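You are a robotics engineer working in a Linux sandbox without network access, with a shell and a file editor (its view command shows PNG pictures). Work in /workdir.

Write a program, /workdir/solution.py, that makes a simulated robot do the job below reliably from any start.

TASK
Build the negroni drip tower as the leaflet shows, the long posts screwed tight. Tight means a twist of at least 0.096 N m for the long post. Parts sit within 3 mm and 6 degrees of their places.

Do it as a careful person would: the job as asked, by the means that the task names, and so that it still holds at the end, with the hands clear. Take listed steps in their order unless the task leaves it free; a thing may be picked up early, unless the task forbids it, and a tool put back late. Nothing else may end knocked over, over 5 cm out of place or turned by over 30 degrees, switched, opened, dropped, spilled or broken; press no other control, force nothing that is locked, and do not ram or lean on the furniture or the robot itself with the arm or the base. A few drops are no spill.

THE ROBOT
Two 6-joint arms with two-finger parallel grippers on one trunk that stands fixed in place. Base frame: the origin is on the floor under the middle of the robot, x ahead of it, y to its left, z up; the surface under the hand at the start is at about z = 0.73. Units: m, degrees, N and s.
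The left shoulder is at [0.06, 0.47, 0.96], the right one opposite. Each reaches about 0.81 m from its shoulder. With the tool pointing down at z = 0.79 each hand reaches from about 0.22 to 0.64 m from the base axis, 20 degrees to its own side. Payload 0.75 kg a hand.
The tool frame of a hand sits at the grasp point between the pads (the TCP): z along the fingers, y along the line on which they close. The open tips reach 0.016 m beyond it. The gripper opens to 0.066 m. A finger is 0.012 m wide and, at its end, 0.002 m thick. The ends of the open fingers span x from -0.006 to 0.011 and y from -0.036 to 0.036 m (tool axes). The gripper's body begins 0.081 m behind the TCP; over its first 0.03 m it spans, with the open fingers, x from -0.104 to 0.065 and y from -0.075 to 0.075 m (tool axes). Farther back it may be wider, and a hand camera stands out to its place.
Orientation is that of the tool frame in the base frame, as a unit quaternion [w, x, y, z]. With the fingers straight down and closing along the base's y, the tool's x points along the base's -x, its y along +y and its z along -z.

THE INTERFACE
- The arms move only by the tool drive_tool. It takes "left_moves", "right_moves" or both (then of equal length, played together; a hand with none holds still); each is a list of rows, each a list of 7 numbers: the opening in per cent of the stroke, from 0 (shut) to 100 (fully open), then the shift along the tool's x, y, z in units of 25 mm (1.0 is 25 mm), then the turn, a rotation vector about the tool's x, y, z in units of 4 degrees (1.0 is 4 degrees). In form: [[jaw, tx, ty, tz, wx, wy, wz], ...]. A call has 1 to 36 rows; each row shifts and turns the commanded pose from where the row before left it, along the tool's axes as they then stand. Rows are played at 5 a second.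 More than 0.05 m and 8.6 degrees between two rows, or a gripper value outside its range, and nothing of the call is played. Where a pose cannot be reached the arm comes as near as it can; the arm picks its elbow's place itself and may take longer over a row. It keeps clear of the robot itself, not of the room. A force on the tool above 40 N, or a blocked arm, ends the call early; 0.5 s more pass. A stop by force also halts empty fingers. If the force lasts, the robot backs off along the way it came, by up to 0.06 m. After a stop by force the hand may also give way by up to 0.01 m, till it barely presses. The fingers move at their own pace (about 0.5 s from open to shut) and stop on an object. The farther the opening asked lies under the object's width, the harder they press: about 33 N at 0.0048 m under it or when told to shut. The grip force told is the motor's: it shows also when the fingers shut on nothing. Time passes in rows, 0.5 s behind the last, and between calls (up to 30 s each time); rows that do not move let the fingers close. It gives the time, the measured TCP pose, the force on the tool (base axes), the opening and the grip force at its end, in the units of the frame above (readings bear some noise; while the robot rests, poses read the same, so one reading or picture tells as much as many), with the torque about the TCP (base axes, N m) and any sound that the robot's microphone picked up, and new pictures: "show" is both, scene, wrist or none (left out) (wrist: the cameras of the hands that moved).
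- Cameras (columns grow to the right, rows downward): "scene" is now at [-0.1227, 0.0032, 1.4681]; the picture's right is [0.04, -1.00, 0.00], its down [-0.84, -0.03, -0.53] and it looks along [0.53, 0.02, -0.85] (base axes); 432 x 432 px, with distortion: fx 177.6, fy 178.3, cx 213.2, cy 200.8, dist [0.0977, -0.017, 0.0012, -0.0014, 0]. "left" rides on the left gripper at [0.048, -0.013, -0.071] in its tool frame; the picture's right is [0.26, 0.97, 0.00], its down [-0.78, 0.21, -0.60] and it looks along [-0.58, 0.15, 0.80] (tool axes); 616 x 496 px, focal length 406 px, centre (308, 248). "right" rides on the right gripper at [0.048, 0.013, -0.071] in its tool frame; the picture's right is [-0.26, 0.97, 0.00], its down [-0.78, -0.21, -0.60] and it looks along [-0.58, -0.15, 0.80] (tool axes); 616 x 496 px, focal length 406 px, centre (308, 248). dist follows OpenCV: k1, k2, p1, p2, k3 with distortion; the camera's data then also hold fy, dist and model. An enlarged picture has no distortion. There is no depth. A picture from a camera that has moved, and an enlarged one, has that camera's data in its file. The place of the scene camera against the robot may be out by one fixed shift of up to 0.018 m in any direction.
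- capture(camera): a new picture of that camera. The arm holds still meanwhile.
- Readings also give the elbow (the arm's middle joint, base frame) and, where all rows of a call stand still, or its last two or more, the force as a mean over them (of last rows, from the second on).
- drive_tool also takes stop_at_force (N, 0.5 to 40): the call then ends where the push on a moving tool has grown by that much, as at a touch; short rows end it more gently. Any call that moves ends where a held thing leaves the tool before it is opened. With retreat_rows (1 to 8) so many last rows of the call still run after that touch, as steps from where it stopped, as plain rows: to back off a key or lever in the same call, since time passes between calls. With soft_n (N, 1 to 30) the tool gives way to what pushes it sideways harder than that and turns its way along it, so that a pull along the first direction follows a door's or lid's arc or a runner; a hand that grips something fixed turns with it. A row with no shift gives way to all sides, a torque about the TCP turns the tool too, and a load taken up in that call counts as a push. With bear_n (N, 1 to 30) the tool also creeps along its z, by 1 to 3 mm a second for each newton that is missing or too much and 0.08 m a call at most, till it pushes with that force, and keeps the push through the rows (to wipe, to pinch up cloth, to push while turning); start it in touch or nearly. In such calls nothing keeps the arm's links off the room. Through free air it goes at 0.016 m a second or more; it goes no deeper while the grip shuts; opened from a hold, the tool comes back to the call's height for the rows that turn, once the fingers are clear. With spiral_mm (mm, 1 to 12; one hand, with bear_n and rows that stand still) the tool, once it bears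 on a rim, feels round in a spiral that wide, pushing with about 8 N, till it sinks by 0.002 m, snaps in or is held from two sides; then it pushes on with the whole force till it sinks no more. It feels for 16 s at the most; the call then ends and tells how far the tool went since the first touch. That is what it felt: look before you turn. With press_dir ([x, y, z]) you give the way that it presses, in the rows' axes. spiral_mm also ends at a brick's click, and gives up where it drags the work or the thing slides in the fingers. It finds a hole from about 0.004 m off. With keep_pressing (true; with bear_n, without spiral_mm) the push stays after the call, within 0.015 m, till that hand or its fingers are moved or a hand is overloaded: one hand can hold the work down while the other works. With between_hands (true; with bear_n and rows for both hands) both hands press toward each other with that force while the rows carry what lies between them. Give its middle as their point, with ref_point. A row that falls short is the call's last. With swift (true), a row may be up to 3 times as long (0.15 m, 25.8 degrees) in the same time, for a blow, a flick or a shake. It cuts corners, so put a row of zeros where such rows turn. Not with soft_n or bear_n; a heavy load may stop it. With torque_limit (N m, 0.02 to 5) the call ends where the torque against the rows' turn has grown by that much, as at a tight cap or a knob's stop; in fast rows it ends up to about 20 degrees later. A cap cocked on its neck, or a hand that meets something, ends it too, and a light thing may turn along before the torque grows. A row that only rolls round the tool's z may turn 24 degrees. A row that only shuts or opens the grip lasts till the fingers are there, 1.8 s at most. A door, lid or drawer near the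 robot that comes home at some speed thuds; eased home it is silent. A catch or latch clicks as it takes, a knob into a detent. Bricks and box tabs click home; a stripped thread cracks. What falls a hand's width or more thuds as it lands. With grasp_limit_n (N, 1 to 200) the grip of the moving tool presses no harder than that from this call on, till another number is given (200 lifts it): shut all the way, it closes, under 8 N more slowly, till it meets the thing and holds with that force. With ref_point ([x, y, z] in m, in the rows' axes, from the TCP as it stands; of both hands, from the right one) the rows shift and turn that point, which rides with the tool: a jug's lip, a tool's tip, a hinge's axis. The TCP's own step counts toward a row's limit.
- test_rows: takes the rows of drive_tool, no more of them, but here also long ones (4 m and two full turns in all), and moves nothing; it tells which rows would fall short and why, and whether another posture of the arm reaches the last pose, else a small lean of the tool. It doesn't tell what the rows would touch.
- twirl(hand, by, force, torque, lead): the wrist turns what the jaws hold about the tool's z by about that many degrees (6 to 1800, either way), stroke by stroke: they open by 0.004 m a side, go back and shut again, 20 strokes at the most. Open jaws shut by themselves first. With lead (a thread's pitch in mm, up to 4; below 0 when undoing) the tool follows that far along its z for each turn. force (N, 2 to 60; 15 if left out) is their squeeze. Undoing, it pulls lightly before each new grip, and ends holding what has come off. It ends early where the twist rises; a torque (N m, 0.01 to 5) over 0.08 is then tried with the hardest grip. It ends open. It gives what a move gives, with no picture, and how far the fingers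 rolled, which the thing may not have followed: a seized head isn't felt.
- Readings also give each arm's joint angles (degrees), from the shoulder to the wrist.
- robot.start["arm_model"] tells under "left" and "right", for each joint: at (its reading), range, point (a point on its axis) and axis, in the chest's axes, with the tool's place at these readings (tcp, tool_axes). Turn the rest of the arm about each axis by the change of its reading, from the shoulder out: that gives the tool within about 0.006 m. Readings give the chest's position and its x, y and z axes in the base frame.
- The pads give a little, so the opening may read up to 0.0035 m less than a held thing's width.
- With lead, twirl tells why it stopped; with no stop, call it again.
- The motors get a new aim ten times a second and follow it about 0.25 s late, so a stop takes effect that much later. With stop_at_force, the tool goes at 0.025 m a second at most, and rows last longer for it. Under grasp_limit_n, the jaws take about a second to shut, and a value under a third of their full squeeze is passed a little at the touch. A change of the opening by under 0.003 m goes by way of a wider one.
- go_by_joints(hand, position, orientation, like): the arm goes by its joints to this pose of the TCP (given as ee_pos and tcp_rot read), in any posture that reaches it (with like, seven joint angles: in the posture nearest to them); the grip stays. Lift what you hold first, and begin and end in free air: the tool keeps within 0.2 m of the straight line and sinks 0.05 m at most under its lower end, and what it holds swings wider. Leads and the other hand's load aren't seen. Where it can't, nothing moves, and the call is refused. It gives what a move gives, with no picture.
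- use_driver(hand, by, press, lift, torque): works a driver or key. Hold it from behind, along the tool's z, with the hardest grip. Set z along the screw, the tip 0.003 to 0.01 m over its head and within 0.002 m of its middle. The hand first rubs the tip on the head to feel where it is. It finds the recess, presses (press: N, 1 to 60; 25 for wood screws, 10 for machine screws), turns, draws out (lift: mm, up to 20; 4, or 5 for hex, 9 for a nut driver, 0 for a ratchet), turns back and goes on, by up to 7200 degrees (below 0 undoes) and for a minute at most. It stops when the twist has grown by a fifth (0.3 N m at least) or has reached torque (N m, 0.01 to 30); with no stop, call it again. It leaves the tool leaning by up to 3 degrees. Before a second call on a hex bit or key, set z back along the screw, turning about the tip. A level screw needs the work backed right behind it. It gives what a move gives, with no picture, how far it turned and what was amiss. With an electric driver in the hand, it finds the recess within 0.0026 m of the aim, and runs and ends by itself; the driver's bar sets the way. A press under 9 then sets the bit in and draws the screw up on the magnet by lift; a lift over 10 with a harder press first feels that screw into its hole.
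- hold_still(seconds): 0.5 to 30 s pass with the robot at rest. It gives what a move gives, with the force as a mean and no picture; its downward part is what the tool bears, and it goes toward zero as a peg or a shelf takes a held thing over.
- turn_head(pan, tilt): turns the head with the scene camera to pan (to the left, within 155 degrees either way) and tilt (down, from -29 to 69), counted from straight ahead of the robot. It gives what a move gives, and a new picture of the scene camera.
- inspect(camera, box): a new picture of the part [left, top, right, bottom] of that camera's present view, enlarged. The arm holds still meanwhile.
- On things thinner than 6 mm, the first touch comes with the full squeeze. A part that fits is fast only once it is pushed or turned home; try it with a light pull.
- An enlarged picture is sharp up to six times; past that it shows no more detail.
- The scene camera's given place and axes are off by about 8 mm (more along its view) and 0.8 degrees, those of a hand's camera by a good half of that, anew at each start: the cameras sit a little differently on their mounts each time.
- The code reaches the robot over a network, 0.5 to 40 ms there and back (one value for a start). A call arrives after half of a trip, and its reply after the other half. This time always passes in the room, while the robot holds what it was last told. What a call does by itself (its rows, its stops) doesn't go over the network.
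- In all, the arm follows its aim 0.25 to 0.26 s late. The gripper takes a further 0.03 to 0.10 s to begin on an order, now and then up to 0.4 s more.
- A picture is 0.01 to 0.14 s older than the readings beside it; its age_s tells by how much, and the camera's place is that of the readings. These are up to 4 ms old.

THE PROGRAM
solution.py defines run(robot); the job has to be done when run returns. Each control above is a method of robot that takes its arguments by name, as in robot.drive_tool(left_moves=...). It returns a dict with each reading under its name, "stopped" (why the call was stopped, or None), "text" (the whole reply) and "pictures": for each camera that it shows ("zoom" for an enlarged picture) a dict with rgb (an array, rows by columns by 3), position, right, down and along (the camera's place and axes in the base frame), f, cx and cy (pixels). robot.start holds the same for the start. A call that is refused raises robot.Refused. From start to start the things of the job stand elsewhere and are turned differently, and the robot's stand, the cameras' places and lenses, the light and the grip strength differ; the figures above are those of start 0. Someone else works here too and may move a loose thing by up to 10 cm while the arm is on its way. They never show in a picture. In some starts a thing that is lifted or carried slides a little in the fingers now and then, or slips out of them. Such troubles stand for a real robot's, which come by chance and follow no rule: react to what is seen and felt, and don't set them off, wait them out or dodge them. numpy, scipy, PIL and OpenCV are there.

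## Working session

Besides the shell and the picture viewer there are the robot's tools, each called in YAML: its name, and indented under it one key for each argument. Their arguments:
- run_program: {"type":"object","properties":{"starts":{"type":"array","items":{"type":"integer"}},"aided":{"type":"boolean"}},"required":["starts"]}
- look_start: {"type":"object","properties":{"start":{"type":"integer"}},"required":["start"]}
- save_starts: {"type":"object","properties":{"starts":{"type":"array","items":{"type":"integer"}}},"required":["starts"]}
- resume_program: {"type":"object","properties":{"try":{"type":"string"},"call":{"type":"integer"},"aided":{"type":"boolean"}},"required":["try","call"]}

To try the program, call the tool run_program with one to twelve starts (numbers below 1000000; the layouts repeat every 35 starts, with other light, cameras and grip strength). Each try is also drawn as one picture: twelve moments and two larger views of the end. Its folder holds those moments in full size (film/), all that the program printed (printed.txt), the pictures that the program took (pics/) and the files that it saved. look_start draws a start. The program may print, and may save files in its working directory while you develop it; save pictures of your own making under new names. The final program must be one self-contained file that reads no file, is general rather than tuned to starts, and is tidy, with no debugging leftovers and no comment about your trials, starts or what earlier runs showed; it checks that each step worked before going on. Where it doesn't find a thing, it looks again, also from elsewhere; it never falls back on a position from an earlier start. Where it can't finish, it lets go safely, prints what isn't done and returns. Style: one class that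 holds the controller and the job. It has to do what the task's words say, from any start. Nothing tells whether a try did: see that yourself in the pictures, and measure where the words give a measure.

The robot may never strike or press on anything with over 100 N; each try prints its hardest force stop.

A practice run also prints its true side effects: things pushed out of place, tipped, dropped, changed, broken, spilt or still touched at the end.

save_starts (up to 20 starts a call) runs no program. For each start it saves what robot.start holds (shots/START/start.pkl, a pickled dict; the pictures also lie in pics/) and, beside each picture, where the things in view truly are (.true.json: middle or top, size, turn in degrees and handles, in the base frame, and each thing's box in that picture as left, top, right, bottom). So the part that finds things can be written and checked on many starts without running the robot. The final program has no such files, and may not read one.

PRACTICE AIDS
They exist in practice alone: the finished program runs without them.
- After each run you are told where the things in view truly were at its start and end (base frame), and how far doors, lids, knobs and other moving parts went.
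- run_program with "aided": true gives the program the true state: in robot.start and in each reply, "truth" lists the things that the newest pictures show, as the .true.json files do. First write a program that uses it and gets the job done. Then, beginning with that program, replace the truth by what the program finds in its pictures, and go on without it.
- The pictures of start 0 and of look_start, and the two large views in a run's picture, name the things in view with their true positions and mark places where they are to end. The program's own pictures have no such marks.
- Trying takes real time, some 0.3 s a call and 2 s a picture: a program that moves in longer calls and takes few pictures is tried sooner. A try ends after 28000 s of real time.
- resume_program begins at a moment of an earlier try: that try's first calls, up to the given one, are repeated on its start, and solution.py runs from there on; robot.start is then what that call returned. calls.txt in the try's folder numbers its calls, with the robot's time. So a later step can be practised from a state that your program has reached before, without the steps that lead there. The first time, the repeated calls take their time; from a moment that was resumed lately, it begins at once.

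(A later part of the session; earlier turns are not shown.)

```bash
cd /workdir && cat src/c_motion.py
```

```text
    # ------------------------------------------------------------ moving the arms

    def joints_at(self, hand, tool):
        """The joint readings at which the tool truly has this pose."""
        arm = self.arms[hand]
        plain = inverse(self.stand_error(hand)) @ tool @ inverse(nudge(self.mean[arm.jitter]))
        return joints_for(hand, plain) - self.mean[arm.offsets]

    def lag(self, hand, q):
        arm = self.arms[hand]
        return (joint_lag(q) + arm.bias)[arm.way, range(6)]

    def lose_command(self, hand):
        """After the robot has moved a hand by itself, its command is only roughly known."""
        arm = self.arms[hand]
        arm.exact, arm.command = False, links(hand, arm.q - self.lag(hand, arm.q))[-1]

    def renew_command(self, hand):
        """Makes the command known exactly again, without much of a move."""
        arm = self.arms[hand]
        command = links(hand, arm.q - self.lag(hand, arm.q))[-1]
        self.take(self.robot.go_by_joints(
            hand=hand, position=list(command[:3, 3] / 1000), like=list(np.insert(arm.q / DEG, 2, 0)),
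            orientation=list(np.roll(Rotation.from_matrix(command[:3, :3]).as_quat(), 1))))
        arm.exact, arm.command = True, command

    def drive(self, hand, commands, **options):
        """Plays commanded poses as rows. Gives the hand camera's view where one was asked for."""
        arm, views = self.arms[hand], {}
        for first in range(0, len(commands), 36):
            rows = []
            for command in commands[first:first + 36]:
                step = inverse(arm.command) @ command
                rotation = Rotation.from_matrix(step[:3, :3]).as_rotvec()
                rows.append([100 * arm.jaw / OPEN, *step[:3, 3] / 25, *rotation / (4 * DEG)])
                arm.command = command
            reply = self.robot.drive_tool(**{hand + "_moves": np.array(rows).tolist()}, **options)
            views = self.take(reply)
            if reply["stopped"] or "out of reach" in reply["text"]:
                self.lose_command(hand)
            if reply["stopped"] and "torque grew" not in reply["stopped"]:
                raise Failure(f"the {hand} arm was stopped: {reply['stopped']}")
        return views.get(hand)

    def follow(self, hand, path, free=True):
        """Takes the joints through these readings, one a row, leading each joint by its friction."""
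        arm = self.arms[hand]
        start, turned_at, commands = arm.q, arm.q.copy(), []
        for k, q in enumerate(path):
            ahead = path[min(k + 2, len(path) - 1)] - turned_at
            arm.way = np.where(np.abs(ahead) > 0.07 * DEG, ahead > 0, arm.way)
            turned_at = np.where(arm.way, np.maximum(turned_at, q), np.minimum(turned_at, q))
            command = links(hand, q - self.lag(hand, q))[-1]
            last = commands[-1] if commands else arm.command
            count = int(max(norm(command[:3, 3] - last[:3, 3]) / 48, norm(rotation_between(last, command)) / 0.145)) + 1
            commands += [between(last, command, (n + 1) / count) for n in range(count)]
        self.fade(arm.jitter, JITTER, np.exp(-norm(path[-1] - start) / 0.4))
        self.drive(hand, commands + commands[-1:])
        if free:
            error = arm.q - path[-1]
            sliding = (np.abs(arm.q - start) > 0.15 * DEG) | (error * (2 * arm.way - 1) > 0)
            arm.bias[arm.way, range(6)] += np.where(sliding, 0.6, 0.4) * np.clip(error, -0.6 * DEG, 0.6 * DEG)
            arm.bias = np.clip(arm.bias, -0.8 * DEG, 0.8 * DEG)

    def line(self, hand, start, end, pace):
        """Joint readings along a straight line between two true poses, a pace apart."""
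        count = int(max(norm(end[:3, 3] - start[:3, 3]) / pace, norm(rotation_between(start, end)) / (0.006 * pace))) + 1
        return [self.joints_at(hand, between(start, end, (k + 1) / count)) for k in range(count)]

    def slide(self, hand, tool, pace=10.0, free=True):
        """Moves the tool in a straight line to a true pose."""
        path = self.line(hand, self.where(hand), tool, pace)
        if min(joint_room(q) for q in path) < -7 * DEG:
            raise Failure(f"the {hand} arm cannot reach")
        self.follow(hand, path, free)

    def settle(self, hand, tool, point=(0, 0, 0), tolerance=0.6, tries=4):
        """Corrects the pose till a point that rides with the tool is in its place."""
        for _ in range(tries):
            now = self.where(hand)
            error = (apply(tool, point) - apply(now, point)) * (1, 1, 0.5)
            if norm(error) < tolerance and norm(rotation_between(now, tool)) < 0.8 * DEG:
                return
            self.follow(hand, [self.joints_at(hand, tool)])

    def set_jaw(self, hand, opening):
        arm = self.arms[hand]
        arm.jaw = min(opening, OPEN)
        self.drive(hand, [arm.command] * 3)

    def hand_view(self, hand):
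        return self.drive(hand, [self.arms[hand].command], show="wrist")

    # ------------------------------------------------------------ keeping clear

    def surroundings(self, hand, but=(), parked=False):
        """Point clouds of all that this arm could hit."""
        clouds = [cloud(apply(self.where(name), self.things[name].shape.points)) for name in self.known(but)
                  if self.things[name].parent != hand]
        clouds += [cloud(stroke((PLATE_FRONT, y, PLATE_TOP), (PLATE_FRONT, y + 200, PLATE_TOP), 6)[0])
                   for y in range(-600, 600, 200)]
        for body, frame in self.bodies(OTHER[hand], PARKED if parked else None):
            corners, parts = apply(frame, body.points), np.linspace(0, 1, 9)[:, None]
            clouds.append(cloud(np.vstack([a + parts * (b - a) for a, b in itertools.combinations(corners, 2)])))
        return surround(clouds)

    def gaps(self, hand, q, jaw, around, load=(), ease=3.0):
        """Distances from the arm's bodies and its load to the table and to things near. Fingers may come closer."""
        bodies = self.bodies(hand, q, jaw)
        bodies += [(body, bodies[2][1] @ frame) for body, frame in load]
        result = []
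        for k, (body, frame) in enumerate(bodies):
            x, _, z = apply(frame, body.points).T
            over_table = np.minimum(z - TABLE, np.maximum(z - PLATE_TOP, x - PLATE_FRONT)).min()
            result += [gap + ease * (k < 2) for gap in (over_table, *body_gaps(body, frame, around))]
        return np.array(result)

    def grasp_of(self, name):
        """The pose of a held thing in its hand."""
        thing = self.things[name]
        return thing.frame @ nudge(self.mean[thing.index])

    def load(self, hand):
        """The body that a hand holds, if any, with its pose in the hand."""
        name = self.arms[hand].held
        return [(self.things[name].shape.body, self.grasp_of(name))] if name else []

    def route(self, hand, goal, margin):
        """Joint readings to pass through, on straight joint moves, to get to the goal clear of everything."""
        arm, around, load = self.arms[hand], self.surroundings(hand), self.load(hand)
        jaw = arm.gap if arm.held else max(arm.gap, arm.jaw)
        ends = [(links(hand, q)[-1][:3, 3], self.gaps(hand, q, jaw, around, load).min()) for q in (arm.q, goal)]

        def clear(a, b):
            count = int(np.abs(b - a) @ LEVERS / 14) + 1
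            for k in self.random.permutation(count):
                q = a + (b - a) * (k + 1) / count
                position = links(hand, q)[-1][:3, 3]
                needed = min(margin, *(gap - 1.5 + 0.25 * max(norm(position - end) - 30, 0) for end, gap in ends))
                if position[0] < 130 or self.gaps(hand, q, jaw, around, load).min() < needed:
                    return False
            return True

        def shortened(path):
            far = next(k for k in range(len(path) - 1, 0, -1) if k == 1 or clear(path[0], path[k]))
            return [path[far]] + (shortened(path[far:]) if far < len(path) - 1 else [])

        def ways_out(q):
            tool, paths = self.locate_tool(hand, q)[0], [[q]]
            for frame in (shift(z=35) @ tool, shift(z=90) @ tool, tool @ shift(z=-BACK)):
                via = self.joints_at(hand, frame)
                paths += [[q, via]] * bool(joint_room(via) > 0 and np.abs(via - q).max() < 1 and clear(q, via))
            for path, height in itertools.product(paths[:], np.array([7, 15, 26]) * DEG):
                via = np.clip(path[-1] + height * np.array([0, -1.3, 0.6, 0, 0.5, 0]), JOINT_LOW, JOINT_HIGH)
                paths += [path + [via]] * clear(path[-1], via)
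            return paths

        if clear(arm.q, goal):
            return [goal]
        trees = ways_out(arm.q), ways_out(goal)
        pairs = [(np.abs(np.diff(first + last[::-1], axis=0)).sum(0) @ LEVERS, first, last)
                 for first, last in itertools.product(*trees)]
        for _, first, last in sorted(pairs, key=lambda pair: pair[0]):
            if clear(first[-1], last[-1]):
                return shortened(first + last[::-1])
        for attempt in range(900):
            own, other = trees[attempt % 2], trees[1 - attempt % 2]
            branch = own[self.random.integers(len(own))]
            step = self.random.normal((0, -10, 8, 0, 2, 0), (12, 10, 14, 8, 10, 15)) * DEG
            via = branch[-1] + self.random.uniform(0.2, 1.2) * (step + self.random.uniform(0, 0.4) * (other[0][0] - branch[-1]))
            via = np.clip(via, JOINT_LOW, JOINT_HIGH)
            if clear(branch[-1], via):
                own.append(branch + [via])
                nearest = min(other, key=lambda path: np.abs(path[-1] - via) @ LEVERS)
                if clear(via, nearest[-1]):
                    path = own[-1] + nearest[::-1]
                    return shortened(path[::-1] if attempt % 2 else path)
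        raise Failure(f"no free way for the {hand} arm")

    def travel(self, hand, goal, margin=22.0):
        """Moves the arm through free air to these joint readings."""
        arm, path = self.arms[hand], []
        if not arm.exact:
            self.renew_command(hand)
        start = arm.q
        for via in self.route(hand, goal, margin):
            count = int(max(np.abs(via - start) @ LEVERS / 38, np.abs(via - start).max() / (5.5 * DEG))) + 2
            parts = np.linspace(0, 1, count + 1)[1:]
            path += [start + (via - start) * (part - np.sin(2 * np.pi * part) / 18) for part in parts] + [via]
            start = via
        self.follow(hand, path)

    def park(self, hand):
        if np.abs(self.arms[hand].q - PARKED).max() > 4 * DEG:
            self.travel(hand, PARKED)
```

```bash
cd /workdir && cat src/d_hands.py
```

```text
    # ------------------------------------------------------------ planning grasps

    def grasps(self, name, start, width, lowest, top, upended=False):
        """Yields a cost, a key shared by grasps that differ only by a turn about the thing's axis, and a tool pose.

        A far or upended thing gets a finer choice, and under a lying one the fingertips stay off the table.
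        """
        thing = self.things[name]
        flip = shift(z=thing.shape.height) @ turn(0, np.pi) if upended else np.eye(4)
        start = start @ flip
        lying = tilt_of(start) > 15 * DEG
        fine = upended or min(from_shoulder(hand, start[:3, 3])[0] for hand in SIDE) > 670
        if thing.shape.round:
            turns = np.arange(0, 360, 7.5 if fine else 15) * DEG + lying * np.arctan2(start[2, 1], start[2, 0])
            keys = [(tilt, 0, 0, 0) for tilt in (0, 10, 20, 30, 40, 50, 60, 75, 90, 105, 120)]
            bands = (99, 12, 8.5) if fine else (12,)
            keys += [(tilt, 0, max(top - lowest - band, 0), 0) for band in bands
                     for tilt in (range(28, 66, 3) if fine else (35, 45, 55)) if band == 99 or top - lowest > band + 1]
        else:
            turns = (0, np.pi)
            variants = [(0, 0, 0), (-22, 0, 0), (22, 0, 0), (0, 5, 0), (0, 3, -5), (0, 3, 5), (0, 3, -10), (0, 3, 10)]
            keys = [(tilt, *variant) for tilt in (0, 10, 20, 30, 40) for variant in variants]
        keys = sorted({(way * tilt, *variant) for tilt, *variant in keys for way in (-1, 1)})
        for key in keys:
            tilt, along, higher, lean = key
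            cos, corner = max(np.cos(tilt * DEG), 0), 5 * abs(np.sin(tilt * DEG))
            floor = lowest + higher
            depth = np.clip((top - 2 - floor - corner) / max(cos, 0.6), 4, 12 if cos > 0.5 else 7)
            if lying:
                depth = min(depth, max(4.0, (width / 2 - 3 - 5.5 * cos) / max(corner / 5, 0.1)))
            height = min(floor + depth * cos + corner, top - 1) if cos > 0.4 else (floor + top) / 2
            pad = shift(0 if thing.kind == "long post" else -PAD_X, 0, depth - PAD_TIP)
            cost = (tilt / 28) ** 2 + (tilt > 0) + abs(along) / 12 + min(higher, 5) + abs(lean) / 2
            for angle in turns:
                knob_hidden = 1 + np.cos(angle) + (90 if upended else 6) * np.sin(angle) ** 4 if name == "valve" else 0
                yield (cost + knob_hidden, (*key, upended), flip @ turn(2, angle) @ shift(along, 0, height)
                       @ turn(1, np.pi + tilt * DEG) @ turn(0, lean * DEG) @ pad)

    def strain(self, hand, tool, rise):
        """How awkward it is to work at this tool pose, lift from it and draw back; with the joint readings."""
        readings = []
        for frame in (tool, shift(z=rise) @ tool, tool @ shift(z=-BACK)):
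            readings.append(self.joints_at(hand, frame))
            if joint_room(readings[-1]) < -2 * DEG or np.abs(readings[-1] - readings[0]).max() > 50 * DEG:
                return np.inf, None
        q = readings[0] / DEG
        tight = max(0, 22 - min(joint_room(reading) for reading in readings) / DEG)
        return (tight / 11) ** 2 + (max(0, 60 - q[2]) / 20) ** 2 + (q[3] / 50) ** 2 + (q[5] / 130) ** 2, readings

    def crowding(self, hand, readings, jaw, around):
        gaps = [self.gaps(hand, q, jaw, around) for q in readings]
        if min(gap.min() for gap in gaps) < 4:
            return np.inf
        return sum((np.maximum(16 - gap, 0) ** 2 / 70 + np.maximum(7 - gap, 0) ** 2 / 2).sum() for gap in gaps)

    def plan_place(self, name, hand, width, grasp, goal, around):
        """The cost of the easiest of a goal's poses for a thing held so, and that pose.

        A thing that is laid down is turned about its axis so that the fingers stay level.
        """
        frames, points = goal.frames, self.things[name].shape.points
        if tilt_of(frames[0]) > 15 * DEG:
            spins = [turn(2, np.arctan2(grasp[0, 1], grasp[1, 1]) + half) for half in (0, np.pi)]
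            spin = min(spins, key=lambda spin: (frames[0] @ spin @ grasp)[2, 2])
            rise = apply(frames[0], points)[:, 2].min() - apply(frames[0] @ spin, points)[:, 2].min()
            frames = [shift(z=rise) @ frame @ spin for frame in frames]
        options = [(*self.strain(hand, frame @ grasp, goal.depth + HOVER), frame) for frame in frames
                   if (frame @ grasp)[2, 2] < -0.2]
        best = np.inf, None
        for cost, readings, frame in sorted(options, key=lambda option: option[0]):
            if cost >= best[0]:
                break
            cost += self.crowding(hand, readings, opening_for(width), around)
            if cost < best[0]:
                best = cost, frame
        return best

    def picks(self, name, start):
        """The ways within reach to grip a thing at this pose, the easiest first. Their crowding is left open."""
        form, result = self.things[name].shape, []
        for grip in form.grips + form.head_grips * bool(tilt_of(start) > UPENDED):
            for hand, (cost, key, grasp) in itertools.product(SIDE, self.grasps(name, start, *grip)):
                tool = start @ grasp
                strain, readings = self.strain(hand, tool, LIFT) if abs(tool[2, 1]) < 0.35 and tool[2, 2] < -0.2 else (0, None)
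                if readings:
                    result.append(Record(cost=cost + strain + 10 * abs(tool[2, 1]), hand=hand, width=grip[0], grasp=grasp,
                                         key=(hand, grip[0], key), readings=readings, crowding=None))
        return sorted(result, key=lambda pick: pick.cost)

    def plan_move(self, name, picks, goal, least=np.inf):
        """The best of these picks to take a thing to a goal, with the whole cost; None where none costs less than this."""
        own = surround([cloud(self.things[name].shape.points)])
        around = {hand: self.surroundings(hand, but=[name], parked=True) for hand in SIDE}
        best, placings = None, {}
        for pick in picks:
            hand, width, grasp = pick.hand, pick.width, pick.grasp
            if pick.cost + (pick.crowding or 0) >= least:
                continue
            if pick.key not in placings or len(goal.frames) <= 2:
                free = min(body_gaps(body, grasp, own)[0] for body in HAND) >= 4
                placings[pick.key] = self.plan_place(name, hand, width, grasp, goal, around[hand])[0] if free else np.inf
            cost = pick.cost + placings[pick.key]
            if cost < least:
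                if pick.crowding is None:
                    pick.crowding = self.crowding(hand, pick.readings, opening_for(width), around[hand])
                if cost + pick.crowding < least:
                    least = cost + pick.crowding
                    best = Record(cost=least, hand=hand, grasp=grasp, width=width)
        return best

    # ------------------------------------------------------------ looking

    def study(self, view, names):
        """Fits these things to a view, and then the others that it shows. Gives the support of all."""
        support = self.observe(view, names)
        return self.observe(view, self.known(but=names)) | support

    def refit(self, view, names, loosen, good, gain):
        """Fits things as they were and, unless that fit is good, again with their pose loosened.

        Keeps the second fit only where it is better by the gain. Gives the support, and whether they have moved.
        """
        def mean_of(support):
            return np.mean([value for value in support.values() if value is not None] or [good])

        before, steady = self.saved(), self.observe(view, names)
        if mean_of(steady) >= good:
            return steady, False
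        after = self.saved()
        self.restore(before)
        loosen()
        moved = self.observe(view, names)
        if any(moved.values()) and mean_of(moved) > max(mean_of(steady) + gain, 0.42):
            return moved, True
        self.restore(after)
        return steady, False

    def check_grip(self, view, name):
        """Fits a held thing. Gives whether it has slid in the fingers."""
        def loosen():
            self.put(name, self.grasp_of(name), SLID, self.things[name].parent, pivot=(PAD_X, 0, 8))

        return self.refit(view, [name], loosen, good=0.93, gain=0.07)[1]

    def tower(self):
        return [name for name, thing in self.things.items() if "base" in (name, thing.parent)]

    def check_tower(self, view):
        """Fits the tower, which may have crept a little or been pushed. Gives the support of its parts."""
        self.doubt("base", CREPT)
        support = self.refit(view, self.tower(), lambda: self.doubt("base", PUSHED), good=0.7, gain=0.12)[0]
        if max((value for value in support.values() if value is not None), default=1.0) < 0.35:
            self.miss("base")
        return support

    def viewpoints(self, hand, point, distances, count):
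        """Yields joint readings at which the hand's camera looks at a point, with the camera's place."""
        bearing = from_shoulder(hand, point)[1]
        for sideways, outward, roll in self.random.normal((0, -10, 0), (22, 25, 75), (count, 3)) * DEG:
            aim = turn(2, bearing) @ turn(0, sideways) @ turn(1, np.pi - outward) @ turn(2, roll) @ CAMERA_ON_HAND[hand]
            camera = pose(aim[:3, :3], point) @ turn(0, 9 * DEG) @ shift(z=-self.random.uniform(*distances)) @ turn(0, -9 * DEG)
            q = self.joints_at(hand, camera @ inverse(CAMERA_ON_HAND[hand]))
            if joint_room(q) > 4 * DEG and abs(q[3]) < 70 * DEG and unit(camera[:3, 3] - point)[2] > 0.45:
                yield q, camera[:3, 3]

    def free_views(self, options, margin):
        """Yields those of the options (merit, hand, joint readings, ...) where the arm has room, the best first."""
        around = {hand: self.surroundings(hand, parked=True) for hand in SIDE}
        for option in sorted(options, key=lambda option: -option[0]):
            hand, q = option[1:3]
            if links(hand, q)[-1][0, 3] > 170 and self.gaps(hand, q, OPEN, around[hand]).min() > margin + 10:
                yield option

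    def visit(self, options, margin):
        """Goes to the best free one of the options and gives the view from there."""
        for _, hand, q in self.free_views(options, margin):
            self.park(OTHER[hand])
            self.arms[hand].jaw = OPEN
            self.travel(hand, q, margin)
            return self.hand_view(hand)
        raise Failure("there is no free place to look from")

    def look_at(self, points, merit, name=None, distance=210):
        """A view of some points of a thing, from about this distance. The merit rates the direction to the camera."""
        centre = points.mean(0)
        options = [(merit(unit(eye - centre)) - np.abs(q - self.arms[hand].q).max() / 15 - farther / 100, hand, q, eye)
                   for hand in SIDE for farther, count in ((0, 900), (60, 300), (120, 300))
                   for q, eye in self.viewpoints(hand, centre, distance + farther + np.array([-28, 30]), count)]
        view = self.visit([(rating - 2 * self.screened(eye, points, name)[1].mean(), hand, q)
                           for rating, hand, q, eye in itertools.islice(self.free_views(options, 28), 150)], 28)
        self.observe(view, self.boards(), least=0.6)
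        return view

    def boards(self):
        return [name for name in self.known(but=["leaflet"]) if not self.things[name].shape.round]

    def calibrate(self, hand):
        """Looks at the boards from the places that tell most about the errors of the arm and its camera."""
        for _ in range(7):
            options = []
            for name in set(self.boards()) - {"shelf rest"}:
                frame, change = self.locate(name)
                centre = frame @ shift(z=self.things[name].shape.height)
                for q, _ in self.viewpoints(hand, centre[:3, 3], (200, 340), 300 if name == "base" else 120):
                    rows = adjoint(inverse(centre)) @ (change - self.locate_camera(hand, q)[1])
                    rows /= np.array([0.4 * DEG] * 3 + [0.7] * 3)[:, None]
                    gain = np.linalg.slogdet(np.eye(6) + rows @ self.covariance @ rows.T)[1]
                    options.append((gain - np.abs(q - self.arms[hand].q).max() / 3 + (name == "base"), hand, q))
            self.study(self.visit(options, 55), self.boards())

    # ------------------------------------------------------------ picking and placing

    def look_before(self, hand, name):
        """Makes sure, from close by, that a thing is still there, unless it has just been found again at this very place."""
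        thing = self.things[name]
        found_again = any(norm((hint - self.where(name))[:3, 3]) < 6 for hint in thing.hints[:1])
        self.doubt(name, [0, 0, 0 if thing.shape.round else 0.5 * DEG, 1.5, 1.5, 0])
        support = self.study(self.hand_view(hand), [name])[name]
        if support is not None and support < (0.3 if thing.shape.glass else 0.42) and not found_again:
            self.miss(name)

    def pick(self, name, plan):
        """Looks at a thing from close by, grips it and lifts it."""
        hand, grasp, arm = plan.hand, plan.grasp, self.arms[plan.hand]
        self.park(OTHER[hand])
        arm.width, arm.jaw = plan.width, opening_for(plan.width)
        self.travel(hand, self.joints_at(hand, self.where(name) @ grasp @ shift(z=-BACK)))
        self.look_before(hand, name)
        tool = self.where(name) @ grasp
        self.slide(hand, tool @ shift(z=-0.6 * BACK))
        self.slide(hand, tool, pace=8)
        self.settle(hand, tool, tolerance=0.9, tries=3)
        self.grip(name, hand)
        self.slide(hand, shift(z=LIFT) @ self.where(hand), pace=7, free=False)

    def grip(self, name, hand):
        """Shuts the fingers on a thing, which they centre and more or less square between them."""
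        arm, thing = self.arms[hand], self.things[name]
        self.set_jaw(hand, 0)
        if not -5 < arm.gap - arm.width < 2.5:
            self.set_jaw(hand, opening_for(arm.width))
            self.miss(name)
        frame, across = inverse(self.where(hand)) @ self.where(name), np.array([0.0, 1.0, 0.0])
        pad = apply(inverse(frame), (PAD_X, 0, 8))
        touch = pad * ((0, 0, 1) if thing.shape.round else (1, 0, 1))
        side = unit(frame[1, :3] * (1, 1, 0)) if thing.shape.round else across * np.sign(frame[1, 1])
        squaring = np.cross(frame[:3, :3] @ side, across)
        squared = nudge([*squaring, 0, 0, 0]) @ frame
        squared[:3, 3] += apply(frame, touch) * (1, 0, 1) - apply(squared, touch)
        thing.hints = [self.where(name)]
        self.put(name, squared, np.add(IN_HAND, [*0.6 * np.abs(squaring), 0, 0, 0]), hand, pivot=(PAD_X, 0, 8))
        if name == "valve":
            spin = thing.index[2]
            self.covariance[spin, spin] += (4 * DEG) ** 2
        arm.held = name

    def release(self, hand, parent, frame):
        """Opens the fingers and draws the hand back. The thing is taken to rest in its parent at this pose."""
        arm, name = self.arms[hand], self.arms[hand].held
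        self.put(name, frame, [0.4 * DEG, 0.4 * DEG, 0, 0.6, 0.6, 0.4], parent)
        arm.held = None
        self.set_jaw(hand, opening_for(arm.width))
        self.slide(hand, self.where(hand) @ shift(z=-BACK), pace=8, free=False)

    def tool_for(self, name, frame):
        """The tool pose that brings a held thing to this pose."""
        return frame @ inverse(self.grasp_of(name))

    def carry_low(self, name, frame):
        """Keeps a held thing near the table on its way to the foot of the tower, so that it could not fall far."""
        hand, form = self.things[name].parent, self.things[name].shape
        around, away = self.surroundings(hand), (self.where(name) - frame)[:3, 3] * (1, 1, 0)
        for height, distance, swing in itertools.product((40, 65), (110, 140, 170), (0, -25, 25)):
            via = shift(*apply(turn(2, swing * DEG), distance * unit(away))) @ frame
            via[2, 3] += TABLE + height - apply(via, form.points)[:, 2].min()
            q = self.joints_at(hand, self.tool_for(name, via))
            if norm(away) > distance + 50 and frame[2, 3] > via[2, 3] + 30 and joint_room(q) > 0:
                if self.gaps(hand, q, self.arms[hand].gap, around, self.load(hand)).min() > 24:
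                    return self.travel(hand, q, margin=18)

    def hover(self, name, goal):
        """Carries a held thing to just above its goal. Gives the pose it is to get, within the goal's parent."""
        hand = self.things[name].parent
        self.check_grip(self.hand_view(hand), name)
        grasp = inverse(self.grasp_of(name))
        for fall in (0,) if goal.parent else (0, 4, 9):
            raised = Record(depth=goal.depth, frames=[shift(z=fall) @ frame for frame in goal.frames])
            frame = self.plan_place(name, hand, self.arms[hand].width, grasp, raised, self.surroundings(hand))[1]
            if frame is not None:
                break
        else:
            raise Failure(f"the {name} cannot be set down as it is held")
        seat = inverse(self.where(goal.parent)) @ frame
        self.things[name].hints.append(frame)
        if goal.parent:
            self.carry_low(name, frame)
        self.travel(hand, self.joints_at(hand, shift(z=goal.depth + HOVER) @ self.tool_for(name, frame)))
        return seat

    def lower(self, name, goal, seat, aside, swing):
        """Lines a held thing up over its seat by sight and lets it down. Gives how much too high it stays.

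        While it enters, it is swung to and fro about its axis, so that it slides down the chamfers.
        """
        hand = self.things[name].parent

        def tool(height, angle=0.0):
            return self.tool_for(name, shift(*aside, height) @ self.where(goal.parent) @ seat @ turn(2, angle))

        while swing > 0.2 * DEG and min(joint_room(self.joints_at(hand, tool(0, way * swing))) for way in (-1, 1)) < 0:
            swing /= 2
        for height in (13, 7) if goal.parent else (13,):
            view = self.hand_view(hand)
            slid = self.check_grip(view, name)
            if goal.parent:
                self.check_tower(view)
            if slid:
                self.slide(hand, tool(goal.depth + 18), pace=5)
            self.slide(hand, tool(goal.depth + height), pace=5)
        for height in (5, 4, 3.5, 3) if goal.parent else ():
            if height < 5 and norm(self.offset(name, goal, seat)[:2] - aside) < 0.6:
                break
            self.follow(hand, [self.joints_at(hand, tool(goal.depth + height))])
        height = self.offset(name, goal, seat)[2]
        for _ in range(5):
            entering = height > goal.depth - 5 and goal.parent
            end = max(goal.depth - 7, -3) if entering else -3
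            rows = 16 if entering and swing else int((height - end) / 3) + 1
            path = [tool(height + (end - height) * k / rows, bool(entering) * swing * np.sin(k * np.pi / 4))
                    for k in range(1, rows + 1)]
            self.follow(hand, [self.joints_at(hand, frame) for frame in path], free=False)
            self.check_grip(self.hand_view(hand), name)
            last, (*aside, height) = height, self.offset(name, goal, seat)
            if height < 1.8 or height > last - 1 or not goal.parent:
                break
        return height

    def offset(self, name, goal, seat):
        return (self.where(name) - self.where(goal.parent) @ seat)[:3, 3]
```

```bash
cd /workdir && sed -n 1,220p src/e_survey.py
```

```text
    # ------------------------------------------------------------ finding things

    def enlarge(self, middle):
        """An enlarged picture of the scene camera about a sight line, given by its slopes to the right and down."""
        lens, square = self.scene.lens, np.dot(middle, middle)
        k1, k2 = lens["dist"][:2]
        pixel = np.array(middle) * (1 + k1 * square + k2 * square ** 2) * lens["f"] + (lens["cx"], lens["cy"])
        reach = int(TILE * (1 + 2 * k1 * square) * lens["f"]) + 1
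        pixel = np.clip(pixel, reach, np.array(lens["rgb"].shape[1::-1]) - reach).astype(int)
        return self.robot.inspect(camera="scene", box=np.r_[pixel - reach, pixel + reach].tolist())["pictures"]["zoom"]

    def panorama(self):
        """A sharp view of the whole table, put together from enlarged pictures of the scene camera."""
        for hand in SIDE:
            self.park(hand)
        self.scene.lens = self.robot.turn_head(pan=0, tilt=50)["pictures"]["scene"]
        self.view_of("scene", self.scene.lens)
        extent = project(Record(f=1.0, centre=0.0), self.scene.given, WORKSPACE)
        low, high, f = extent.min(0), extent.max(0), 950.0
        size = tuple(((high - low) * f).astype(int))
        total, weights = np.zeros((size[1], size[0], 3), np.float32), np.full((size[1], size[0], 1), 1e-20, np.float32)
        middles = [np.linspace(a + TILE, b - TILE, int(np.ceil((b - a - 2 * TILE) / (1.8 * TILE))) + 1)
                   for a, b in zip(low, high)]
        for middle in itertools.product(*middles):
            tile = self.enlarge(middle)
            scale = f / tile["f"]
            warp = np.c_[scale * np.eye(2), -low * f - scale * (np.array([tile["cx"], tile["cy"]]) - 0.5)]
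            window = np.outer(*(np.bartlett(count) ** 4 for count in tile["rgb"].shape[:2]))
            weight = cv2.warpAffine(window.astype(np.float32), warp, size)[..., None]
            total += weight * cv2.warpAffine(tile["rgb"], warp, size, flags=cv2.INTER_CUBIC, borderMode=cv2.BORDER_REPLICATE)
            weights += weight
        rgb = np.round(total / weights).astype(np.uint8)
        return Record(camera="scene", rgb=rgb, image=colours(rgb), f=f, centre=-low * f)

    def over_table(self, points):
        """How far points lie inside the edge of the table, as far as the scene camera shows it."""
        camera = self.locate_camera("scene")[0]
        rays = self.table_rays @ camera[:3, :3].T
        corners = camera[:3, 3] + rays * (TABLE - camera[2, 3]) / np.minimum(rays[:, 2:], -1e-3)
        sides = ConvexHull(corners[:, :2]).equations
        return -(points[..., :2] @ sides[:, :2].T + sides[:, 2]).max(-1)

    def sort_colours(self, view):
        """Gives a view its material maps, less what the known things explain."""
        view.materials = material_maps(view.image)
        if view.camera == "scene":
            contours = cv2.findContours(cv2.erode((view.materials["table"] > 0.9).astype(np.uint8), np.ones((5, 5))),
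                                        cv2.RETR_EXTERNAL, cv2.CHAIN_APPROX_SIMPLE)[0]
            large = np.vstack([contour for contour in contours if cv2.contourArea(contour) > 5000])
            corners = cv2.approxPolyDP(cv2.convexHull(large), 2, True)[:, 0]
            self.table_rays = np.c_[(corners - view.centre) / view.f, np.ones(len(corners))]
            table = cv2.fillConvexPoly(np.zeros(view.image.shape[:2], np.float32), corners, 1)
            for material in ("paper", "steel", "china", "glass"):
                view.materials[material] *= table
        view.unexplained = {material: suited.copy() for material, suited in view.materials.items()}
        for name in self.known(but=["shelf rest"]):
            if self.in_view(view, name):
                self.explain(view, name)

    def explain(self, view, name):
        """Wipes a found thing out of the maps, so that no search starts within it."""
        form = self.things[name].shape
        pixels = project(view, self.locate_camera(view.camera)[0], apply(self.where(name), form.body.points))
        outline = cv2.convexHull(np.clip(pixels, -9999, 9999).astype(np.int32))
        region = cv2.dilate(cv2.fillConvexPoly(np.zeros(view.image.shape[:2], np.uint8), outline, 1), np.ones((5, 5))) > 0
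        its_own = region & (cv2.dilate(view.materials[form.material], np.ones((3, 3))) > 0.5)
        for material, suited in view.unexplained.items():
            if material == form.material or {material, form.material} <= {"dark wood", "copper", "brass", "steel"}:
                suited[region] = 0
            elif "glass" not in (material, form.material):
                suited[its_own] = 0

    def floors(self, name):
        """The heights on which a thing may rest, each with the board that bears it. Only a stray one is sought on boards."""
        if not self.things[name].hints:
            return [(TABLE + RAIL * (name in SHELVES), None)]
        return [(TABLE, None)] + [(self.where(board)[2, 3] + self.things[board].shape.height, board) for board in self.boards()]

    def within(self, board, points):
        """Whether points lie over or under a board."""
        corners, local = self.things[board].shape.body.points, apply(inverse(self.where(board)), points)
        return (np.abs(local[..., :2]) < corners.max(0)[:2] + 4).all(-1)

    def seeds(self, view, form, suited, level, floor, board):
        """Places on a floor over which, at this level, the picture suits a shape's material."""
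        camera = self.locate_camera(view.camera)[0]
        xs, ys = np.meshgrid(np.arange(160, 880, 3.0), np.arange(-720, 780, 3.0))
        points = np.stack([xs, ys, 0 * xs + floor + level], axis=-1)
        seen = sample(np.pad(suited, 1), project(view, camera, points) + 1) * ((points - camera[:3, 3]) @ camera[:3, 2] > 30)
        seen *= self.within(board, points) if board else (self.over_table(points) > 0) | (xs < 230)
        screens = [(PLATE, np.eye(4))] + [(SHAPES[name].body, self.where(name)) for name in self.known() if name == "leaflet"]
        for body, frame in screens + (self.bodies(view.camera)[:2] if view.camera in SIDE else []):
            back, some = inverse(frame), seen > 0
            seen[some] *= ~behind(body, apply(back, camera[:3, 3]), apply(back, points[some]), 6.0)
        much, result = cv2.GaussianBlur(seen, (0, 0), min(form.radius / 7, 20)), []
        while len(result) < (3 if board else 6) * (1 + form.glass) and much.max() > 0.1:
            row, column = np.unravel_index(much.argmax(), much.shape)
            result.append(points[row, column] * (1, 1, 0) + floor * UP)
            cv2.circle(much, (int(column), int(row)), int(form.radius / (3 if form.round and not form.glass else 4) + 3), 0, -1)
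        return result

    def sweep(self, view, name, seed, suited, rests):
        """Tries a thing in each resting pose all round a place. Gives the best score and pose."""
        thing, camera = self.things[name], self.locate_camera(view.camera)[0]
        form, scale = thing.shape, view.f / norm(seed - camera[:3, 3])
        reach = 0.4 * form.radius + 9
        steps = np.linspace(-reach, reach, 31)
        offsets = np.array([(x, y) for x in steps for y in steps if np.hypot(x, y) <= reach], np.float32)
        middle, margin = project(view, camera, seed + form.centre * UP), 1.35 * scale * (reach + form.radius)
        low = np.maximum(middle - margin, 0).astype(int)
        high = np.minimum(middle + margin, view.image.shape[1::-1]).astype(int)
        if (high - low).min() < 12:
            return 0.0, None
        crop = np.s_[low[1]:high[1], low[0]:high[0]]
        maps = edge_maps(view.image[crop], min(scale, CLOSE_UP), 3 if form.glass else 1)
        field = np.pad(spread(maps, max(1.0, 0.9 * scale * (steps[1] - steps[0]))), ((0, 0), (1, 1), (1, 1)))
        material = np.pad(suited[crop], 1)

        def pixels_of(points):
            pixels = [project(view, camera, points + step) for step in (0, (1, 0, 0), (0, 1, 0))]
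            at = pixels[0] - low + 1.5 + np.tensordot(offsets, np.array(pixels[1:]) - pixels[0], 1)
            at = np.clip(at, 0, high - low + 1).astype(int)
            return at[..., 1], at[..., 0]

        best = 0.0, None
        for rest in rests:
            thing.frame = shift(*seed) @ rest
            colour = np.ones(1) if form.glass else material[pixels_of(apply(thing.frame, form.inside))].mean(1)
            outline = self.outline(view, name, occlusion=form.round) if colour.max() > 0.3 else None
            if outline and len(outline.points) >= (60 if form.glass else 15):
                planes = map_index(self.trace(view, outline).normals, outline.looks)
                edges = field[(planes, *pixels_of(apply(thing.frame, outline.points)))].mean(1)
                scores = 2 * edges * (0.6 + 0.4 * outline.share) * np.minimum(colour / (0.7 if form.round else 0.9), 1)
                if scores.max() > best[0]:
                    best = scores.max(), shift(*offsets[scores.argmax()]) @ thing.frame
        return best

    def nearness(self, name, frame, others):
        """The distance from a thing at this pose to the nearest of the others; below 0 where they overlap."""
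        points, result = apply(frame, self.things[name].shape.points), 99.0
        for other in others:
            body, local = self.things[other].shape.body, apply(inverse(self.where(other)), points)
            result = min(result, (local @ body.planes[:, :3].T + body.planes[:, 3]).max(1).min())
        return result

    def could_rest(self, name, frame):
        """Whether a thing at this pose is borne by something, leans only where it touches, and is not sunk in a board."""
        form, others = self.things[name].shape, self.known(but=[name])
        points, sunk = apply(frame, form.points), 0.0
        for board in set(self.boards()) - {name}:
            for piece in self.things[board].shape.pieces:
                sunk += np.mean(distance_to(piece, apply(inverse(self.where(board) @ piece.frame), points)) < -3)
        steady = any(abs(tilt_of(frame) - tilt) < 9 * DEG for tilt in (0, *form.leanings)) and points[:, 2].min() < TABLE + 8
        return sunk < 0.25 and points[:, 2].min() > TABLE - 6 and (steady or self.nearness(name, frame, others) < 6)

    def known(self, but=()):
        return [name for name, thing in self.things.items() if not thing.lost and name not in but]

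    def lose(self, name):
        """Takes a thing as lost. Where it was last is the first place to look."""
        thing = self.things[name]
        thing.hints = [self.where(name), *thing.hints[:2]]
        self.put(name, self.where(name), np.zeros(6))
        thing.lost = True

    def miss(self, name):
        self.lose(name)
        raise Failure(f"the {name} is not where it was")

    def accept(self, view, name, frame):
        """Takes a thing as found. Where it touches another, it may lean on it or stand on it."""
        form, hints = self.things[name].shape, self.things[name].hints
        if not form.round and hints and frame[:3, 0] @ hints[0][:3, 0] < 0:
            frame = frame @ turn(2, np.pi)
        propped = (form.round or name in SHELVES and hints) and self.nearness(name, frame, self.known()) < 3
        lying = 10 * DEG < tilt_of(frame) < 170 * DEG
        lean = (5 if propped or lying else 0.2) * DEG
        spin = 8 * DEG if lying or not form.round or name == "valve" else 0
        self.put(name, frame, [lean, lean, spin, 30, 30, 9 if propped else 2 if lying else 0.2])
        self.observe(view, [name], least=0, most=2.5 + form.radius / 40)
        if name in ("chamber", "reservoir") and lying:
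            self.tell_ends(view, name)
        if form.round and not form.glass and name != "valve" and view.camera in SIDE:
            self.try_reversed(view, name, [lean, lean, 0, 5, 5, 2])
        if name == "valve" and view.camera in SIDE:
            self.find_knob(view, gain=2)
        self.explain(view, name)

    def evidence(self, view, outline, chosen=slice(None)):
        """How many of an outline's points a view bears out, less those that it does not."""
        trace = self.trace(view, outline)
        offsets, strength = find_edges(view.image, trace.pixels[chosen], trace.normals[chosen], outline.looks[chosen],
                                       outline.scale, 2 + int(outline.scale / 2))
        return np.sum(np.minimum(strength / 0.08, 1) / (1 + (offsets / outline.scale * 1.2) ** 2) - 0.45)

    def try_reversed(self, view, name, deviations):
        """Fits a standing or lying part end for end as well, and keeps the fit that the view bears out better."""
        form, frame, state = self.things[name].shape, self.where(name), self.saved()
        standing = abs(frame[2, 2]) > 0.98 and max(form.leanings, default=0) > 3
        if standing or abs(frame[2, 2]) < 0.15:
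            before = self.evidence(view, self.outline(view, name))
            self.put(name, frame @ shift(z=form.height if standing else sum(form.band)) @ turn(0, np.pi), deviations)
            self.observe(view, [name], least=0, most=8)
            if self.evidence(view, self.outline(view, name)) < before + 3:
                self.restore(state)

    def knob_score(self, view):
        """How well a view bears out the valve's dark knob: above 0 where it shows, below 0 where it should but does not."""
        outline = self.outline(view, "valve")
        head = outline.points[:, 0] > 21
        if apply(self.where("valve"), (22, 0, 24))[2] < TABLE:
            return -20.0
        if head.sum() < 6:
            return 0.0
        score, pixels = self.evidence(view, outline, outline.points[:, 0] > 15.5), self.trace(view, outline).pixels[head]
        brightness, _, yellow, _ = np.median(sample(view.image, (pixels + pixels.mean(0))[None] / 2)[0], axis=0)
        return score if brightness < np.log(115) and yellow < 0.8 else min(score, 0) - 8

    def find_knob(self, view, gain):
```

```bash
cd /workdir && sed -n 221,440p src/e_survey.py
```

```text
        """Turns the valve about its axis where a view speaks by this gain for another place of its knob."""
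        state, valve, scores = self.saved(), self.things["valve"], []
        frame, spins = self.grasp_of("valve"), wrap(np.arange(120) * 3 * DEG)
        self.mean[valve.index] = 0
        for spin in spins:
            valve.frame = frame @ turn(2, spin)
            knob_way = self.where("valve")[:3, 0]
            raised = tilt_of(self.where("valve")) > 45 * DEG and knob_way[2] > 0
            scores.append(self.knob_score(view) - 3 * raised + 0.2 * knob_way @ self.locate_camera(view.camera)[0][:3, 2])
        self.restore(state)
        if max(scores) > np.array(scores)[np.abs(spins) < 5 * DEG].max() + gain:
            self.put("valve", frame @ turn(2, spins[np.argmax(scores)]), [2 * DEG] * 3 + [1.5] * 3, valve.parent)
            self.observe(view, ["valve"], least=0)

    def tell_ends(self, view, name):
        """Turns a lying glass end for end where need be: from the side, its shoulder is darker than its mouth."""
        frame, camera = self.where(name), self.locate_camera(view.camera)[0]
        mouth, shoulder = self.things[name].shape.pieces[0].rims[:2]
        eye = apply(inverse(frame), camera[:3, 3]) - UP * (mouth[1] + shoulder[1]) / 2

        def darkness(radius, height, _):
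            points = ring(radius, height, 2)[0]
            points = points[points @ unit(eye * (1, 1, 0)) > 10] + np.arange(-5, 5.1, 0.5)[:, None, None] * UP
            across = sample(view.image[..., 0], project(view, camera, apply(frame, points)))
            return np.median(np.median(across, axis=0) - across.min(0))

        if view.camera in SIDE and abs(unit(eye)[2]) < 0.26 and darkness(*mouth) > 1.3 * darkness(*shoulder):
            self.put(name, frame @ shift(z=mouth[1] + shoulder[1]) @ turn(0, np.pi), [2 * DEG] * 3 + [2] * 3)
            self.observe(view, [name], least=0)

    def candidates(self, view, name, wanted, near):
        """Scores and poses for a lost thing: near a given pose, else where it has been and anywhere in the view."""
        thing, form = self.things[name], self.things[name].shape
        yaws = {"leaflet": range(-126, -54, 3), "long block": range(0, 360, 3), "rack": range(0, 360, 3),
                "valve": range(0, 360, 10)}.get(name, [0] if form.round else range(0, 180, 3))
        suited = np.maximum(view.materials[form.material], 0.0 if near is None else 0.5)
        hints, finds = thing.hints if near is None else [near], []
        middles = [apply(hint, form.centre) for hint in hints]
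        self.forget(thing.index, np.zeros(6))

        def places(level):
            for floor, board in self.floors(name):
                colour = view.materials[form.material] if board else view.unexplained[form.material]
                seeds = [middle * (1, 1, 0) + floor * UP for middle in middles if not board or self.within(board, middle)]
                if near is None or thing.hints:
                    seeds += [seed for seed in self.seeds(view, form, colour, level, floor, board)
                              if near is None or 10 < norm(seed[:2] - middles[0][:2]) < 60]
                yield from ((seed, colour if near is None else suited) for seed in seeds)

        def attempt(places, rests, weight):
            for place in places:
                score, frame = self.sweep(view, name, *place, rests)
                least = 0.27 if (form.glass or name == "leaflet") and view.camera == "scene" else 0.38
                if middles:
                    score -= np.clip((min(norm((place[0] - middle)[:2]) for middle in middles) - 130) / 1000, 0, 0.15)
                if view.camera == "scene" and any(norm((place[0] - decoy)[:2]) < 45 for decoy in thing.decoys):
                    score /= 2
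                if score > least and (not thing.hints or self.could_rest(name, frame)):
                    finds.append((score, 1.0 if tilt_of(frame) < 0.2 else weight, frame))
            return sum(score > 0.8 for score, _, _ in finds) >= wanted

        def tilted(tilts, step):
            return [resting(form, tilt, yaw * DEG) for tilt in tilts for yaw in range(0, 360, step if tilt < 3 else 360)]

        weight = 0.85 if name in TIPPY or thing.hints else 0.55
        for hint, middle in zip(hints, middles):
            foot = middle * (1, 1, 0) + UP * apply(hint, form.points)[:, 2].min()
            spins = yaws if form.round else range(-12, 13, 3)
            attempt([(foot, suited)], [shift(*-foot) @ hint @ turn(2, spin * DEG) for spin in spins], weight)
        if not attempt(places(form.level), [resting(form, 0, yaw * DEG) for yaw in yaws], weight) and form.round:
            lying = list(places(min(form.level, form.pieces[0].profile[:, 0].max())))
            if not attempt(lying, tilted(form.leanings, 12 if form.radius < 45 else 5), weight) and thing.hints and view.camera in SIDE:
                attempt([place for place in lying if self.nearness(name, shift(*place[0]), self.known()) < form.radius],
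                        tilted(np.arange(18, 170, 18) * DEG, 20), 0.75)
        return [(score * weight, form, frame) for score, weight, frame in finds]

    def find(self, view, names, near=None):
        """Looks for those of these things that are lost, and accepts the clearest finds first."""
        lost, finds = [name for name in names if self.things[name].lost], []
        for name in lost:
            twins = [other for other in lost if self.things[other].kind == self.things[name].kind]
            if name == twins[0] or self.things[name].hints:
                finds += self.candidates(view, name, len(twins), near)
        for score, form, frame in sorted(finds, key=lambda entry: -entry[0]):
            name = next((name for name in lost if self.things[name].lost and self.things[name].shape is form), None)
            rivals = [other for other in self.known() if other in lost or self.things[other].shape is form
                      or self.things[other].shape.glass and form.glass
                      or self.things[other].shape.round and self.things[other].parent is None]
            if name and self.nearness(name, frame, rivals) > -7:
                self.accept(view, name, frame)

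    def unload_rack(self, view):
        """From here on the rack and its four posts count as things of their own."""
        rack = self.things["rack"]
        rack.kind, rack.shape = "rack", SHAPES["rack"]
        for name, (x, z) in RACKED.items():
            self.put(name, self.where("rack") @ shift(x, 0, z), [0.3 * DEG, 0.3 * DEG, 0, 2, 2, 0.2])
        for name, support in self.observe(view, [*RACKED, "rack"], least=0.5).items():
            if name in RACKED and support is not None and support < 0.5:
                self.lose(name)
        self.sort_colours(view)

    def find_all(self, view):
        """Looks for everything that is lost in one view, from the large things to the small."""
        for names in (["leaflet"], ["base", "pale shelf", "long block"], ["rack"]):
            self.find(view, names)
        if self.things["rack"].kind == "full rack" and not self.things["rack"].lost:
            self.unload_rack(view)
        for names in (["dark shelf", "small block"], [*RACKED],
                      ["spreader", "basket", "lid", "funnel", "valve", "finial 1", "finial 2"],
                      ["flask", "chamber", "reservoir"]):
            self.find(view, names)
        if self.things["shelf rest"].lost and not any(self.things[name].lost for name in SHELVES):
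            dark, pale = (self.where(name) for name in SHELVES)
            middle = (dark[:3, 3] + pale[:3, 3]) / 2 - RAIL * UP
            self.put("shelf rest", pose(dark[:3, :3], middle), [0, 0, 2 * DEG, 8, 8, 0.2])
            self.observe(view, ["shelf rest"], most=4)

    def examine(self, name):
        """Finds a loose part afresh from close by, till two views agree on its pose. Else it is lost again."""
        thing, form, last_way = self.things[name], self.things[name].shape, -UP
        for _ in range(6 if name == "valve" else 4):
            before = self.where(name)
            lying = tilt_of(before) > 70 * DEG
            best_angle = np.pi / 2 if lying else (40 if form.glass else 30) * DEG

            def merit(way):
                return (0.3 * way[2] - abs(np.arccos(way @ before[:3, 2]) - best_angle) - max(0, 0.35 - norm(way - last_way))
                        + 0.5 * (name == "valve") * way @ before[:3, 0])

            view = self.look_at(apply(before, form.inside[:12]), merit, name)
            last_way = unit(self.locate_camera(view.camera)[0][:3, 3] - before[:3, 3])
            thing.lost = True
            self.sort_colours(view)
            self.find(view, [name], near=before)
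            change = inverse(before) @ self.where(name)
            agreed = not thing.lost and norm(apply(change, form.centre) - form.centre) < 5 and tilt_of(change) < 8 * DEG
            if thing.lost or agreed and (name != "valve" or abs(yaw_of(change)) < 12 * DEG and self.knob_score(view) > 2.5):
                break
        if not agreed:
            thing.lost = True
            thing.decoys.append(apply(before, form.centre))

    def find_label(self):
        """Finds out which of the base's long sides bears the brass label."""
        contrast = {}
        for side in (-1, 1):
            points = apply(self.where("base"), [(x, 60 * side, z) for x in range(-60, 61, 3) for z in (10, 13, 16)])
            way = self.where("base")[:3, :3] @ unit(np.array([0, side, 1.0]))
            view = self.look_at(points, lambda toward: -norm(toward - way), "base")
            camera, along = self.locate_camera(view.camera)[0], np.abs(np.repeat(range(-60, 61, 3), 3))
            seen = ~np.any(self.hidden(view, camera[:3, 3], points, "base"), axis=0)
            yellow = sample(view.image[..., 2] - view.image[..., 1], project(view, camera, points)[None])[0]
            middle, ends = yellow[seen & (along <= 30)], yellow[seen & (along > 41)]
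            contrast[side] = np.median(middle) - np.median(ends) if min(len(middle), len(ends)) > 8 else 0.22
            if contrast[side] > 0.35:
                break
        self.label_side = max(contrast, key=contrast.get)

    def missing(self):
        return [name for name in ("base", *SEATS) if self.things[name].lost]

    def scan(self, count):
        """Searches with the hands' cameras from so many places, first where the lost things were last."""
        hints = [hint[:3, 3] for name in self.missing() for hint in self.things[name].hints[:1]]
        hints += [decoy for name in self.missing() for decoy in self.things[name].decoys[-1:]]
        places = [np.array([x, y, TABLE + 30]) for x in (250, 450, 620) for y in range(-510, 700, 170)]
        places.sort(key=lambda place: min([norm(place - hint) for hint in hints], default=place[0]))
        for place in (hints + places)[:count]:
            lost = self.missing()
            if not lost:
                return
            view = self.look_at(place[None], lambda way: -abs(way[2] - 0.85), distance=290)
            self.sort_colours(view)
            self.find_all(view)
            self.examine_all(lost)

    def examine_all(self, names):
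        for name in sorted(names, key=lambda name: self.where(name)[1, 3]):
            thing = self.things[name]
            racked = name in RACKED and tilt_of(self.where(name)) < 3 * DEG and self.nearness(name, self.where(name), ["rack"]) < 3
            if not thing.lost and (thing.shape.round or name in SHELVES and thing.hints) and not racked:
                self.examine(name)

    def absent(self, view, name):
        """Whether a thing does not show in the panorama where it should."""
        least = 0.2 if self.things[name].shape.glass else 0.4
        return self.outline(view, name).share > 0.6 and (self.observe(view, [name], least=0.9)[name] or 0.0) < least

    def survey(self):
        """Checks that all things are where they were, and searches ever more widely for those that are not."""
        for count in (2, 8, 28):
            view = self.panorama()
            for name in self.known(but=FIXTURES):
                if self.things[name].parent is None and self.absent(view, name):
                    self.lose(name)
            self.sort_colours(view)
            for _ in range(2):
                lost = self.missing()
                self.find_all(view)
                if not self.calibrated and not self.things["base"].lost:
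                    for hand in SIDE:
                        self.calibrate(hand)
                    self.calibrated = True
                self.examine_all(lost)
            self.scan(count)
            if not self.missing():
                for name in self.tower():
                    if self.things[name].kind not in ("base", "long post", "chamber") and self.absent(view, name):
                        self.check_seat(name)
                return
        raise Failure("not found: " + ", ".join(self.missing()))
```

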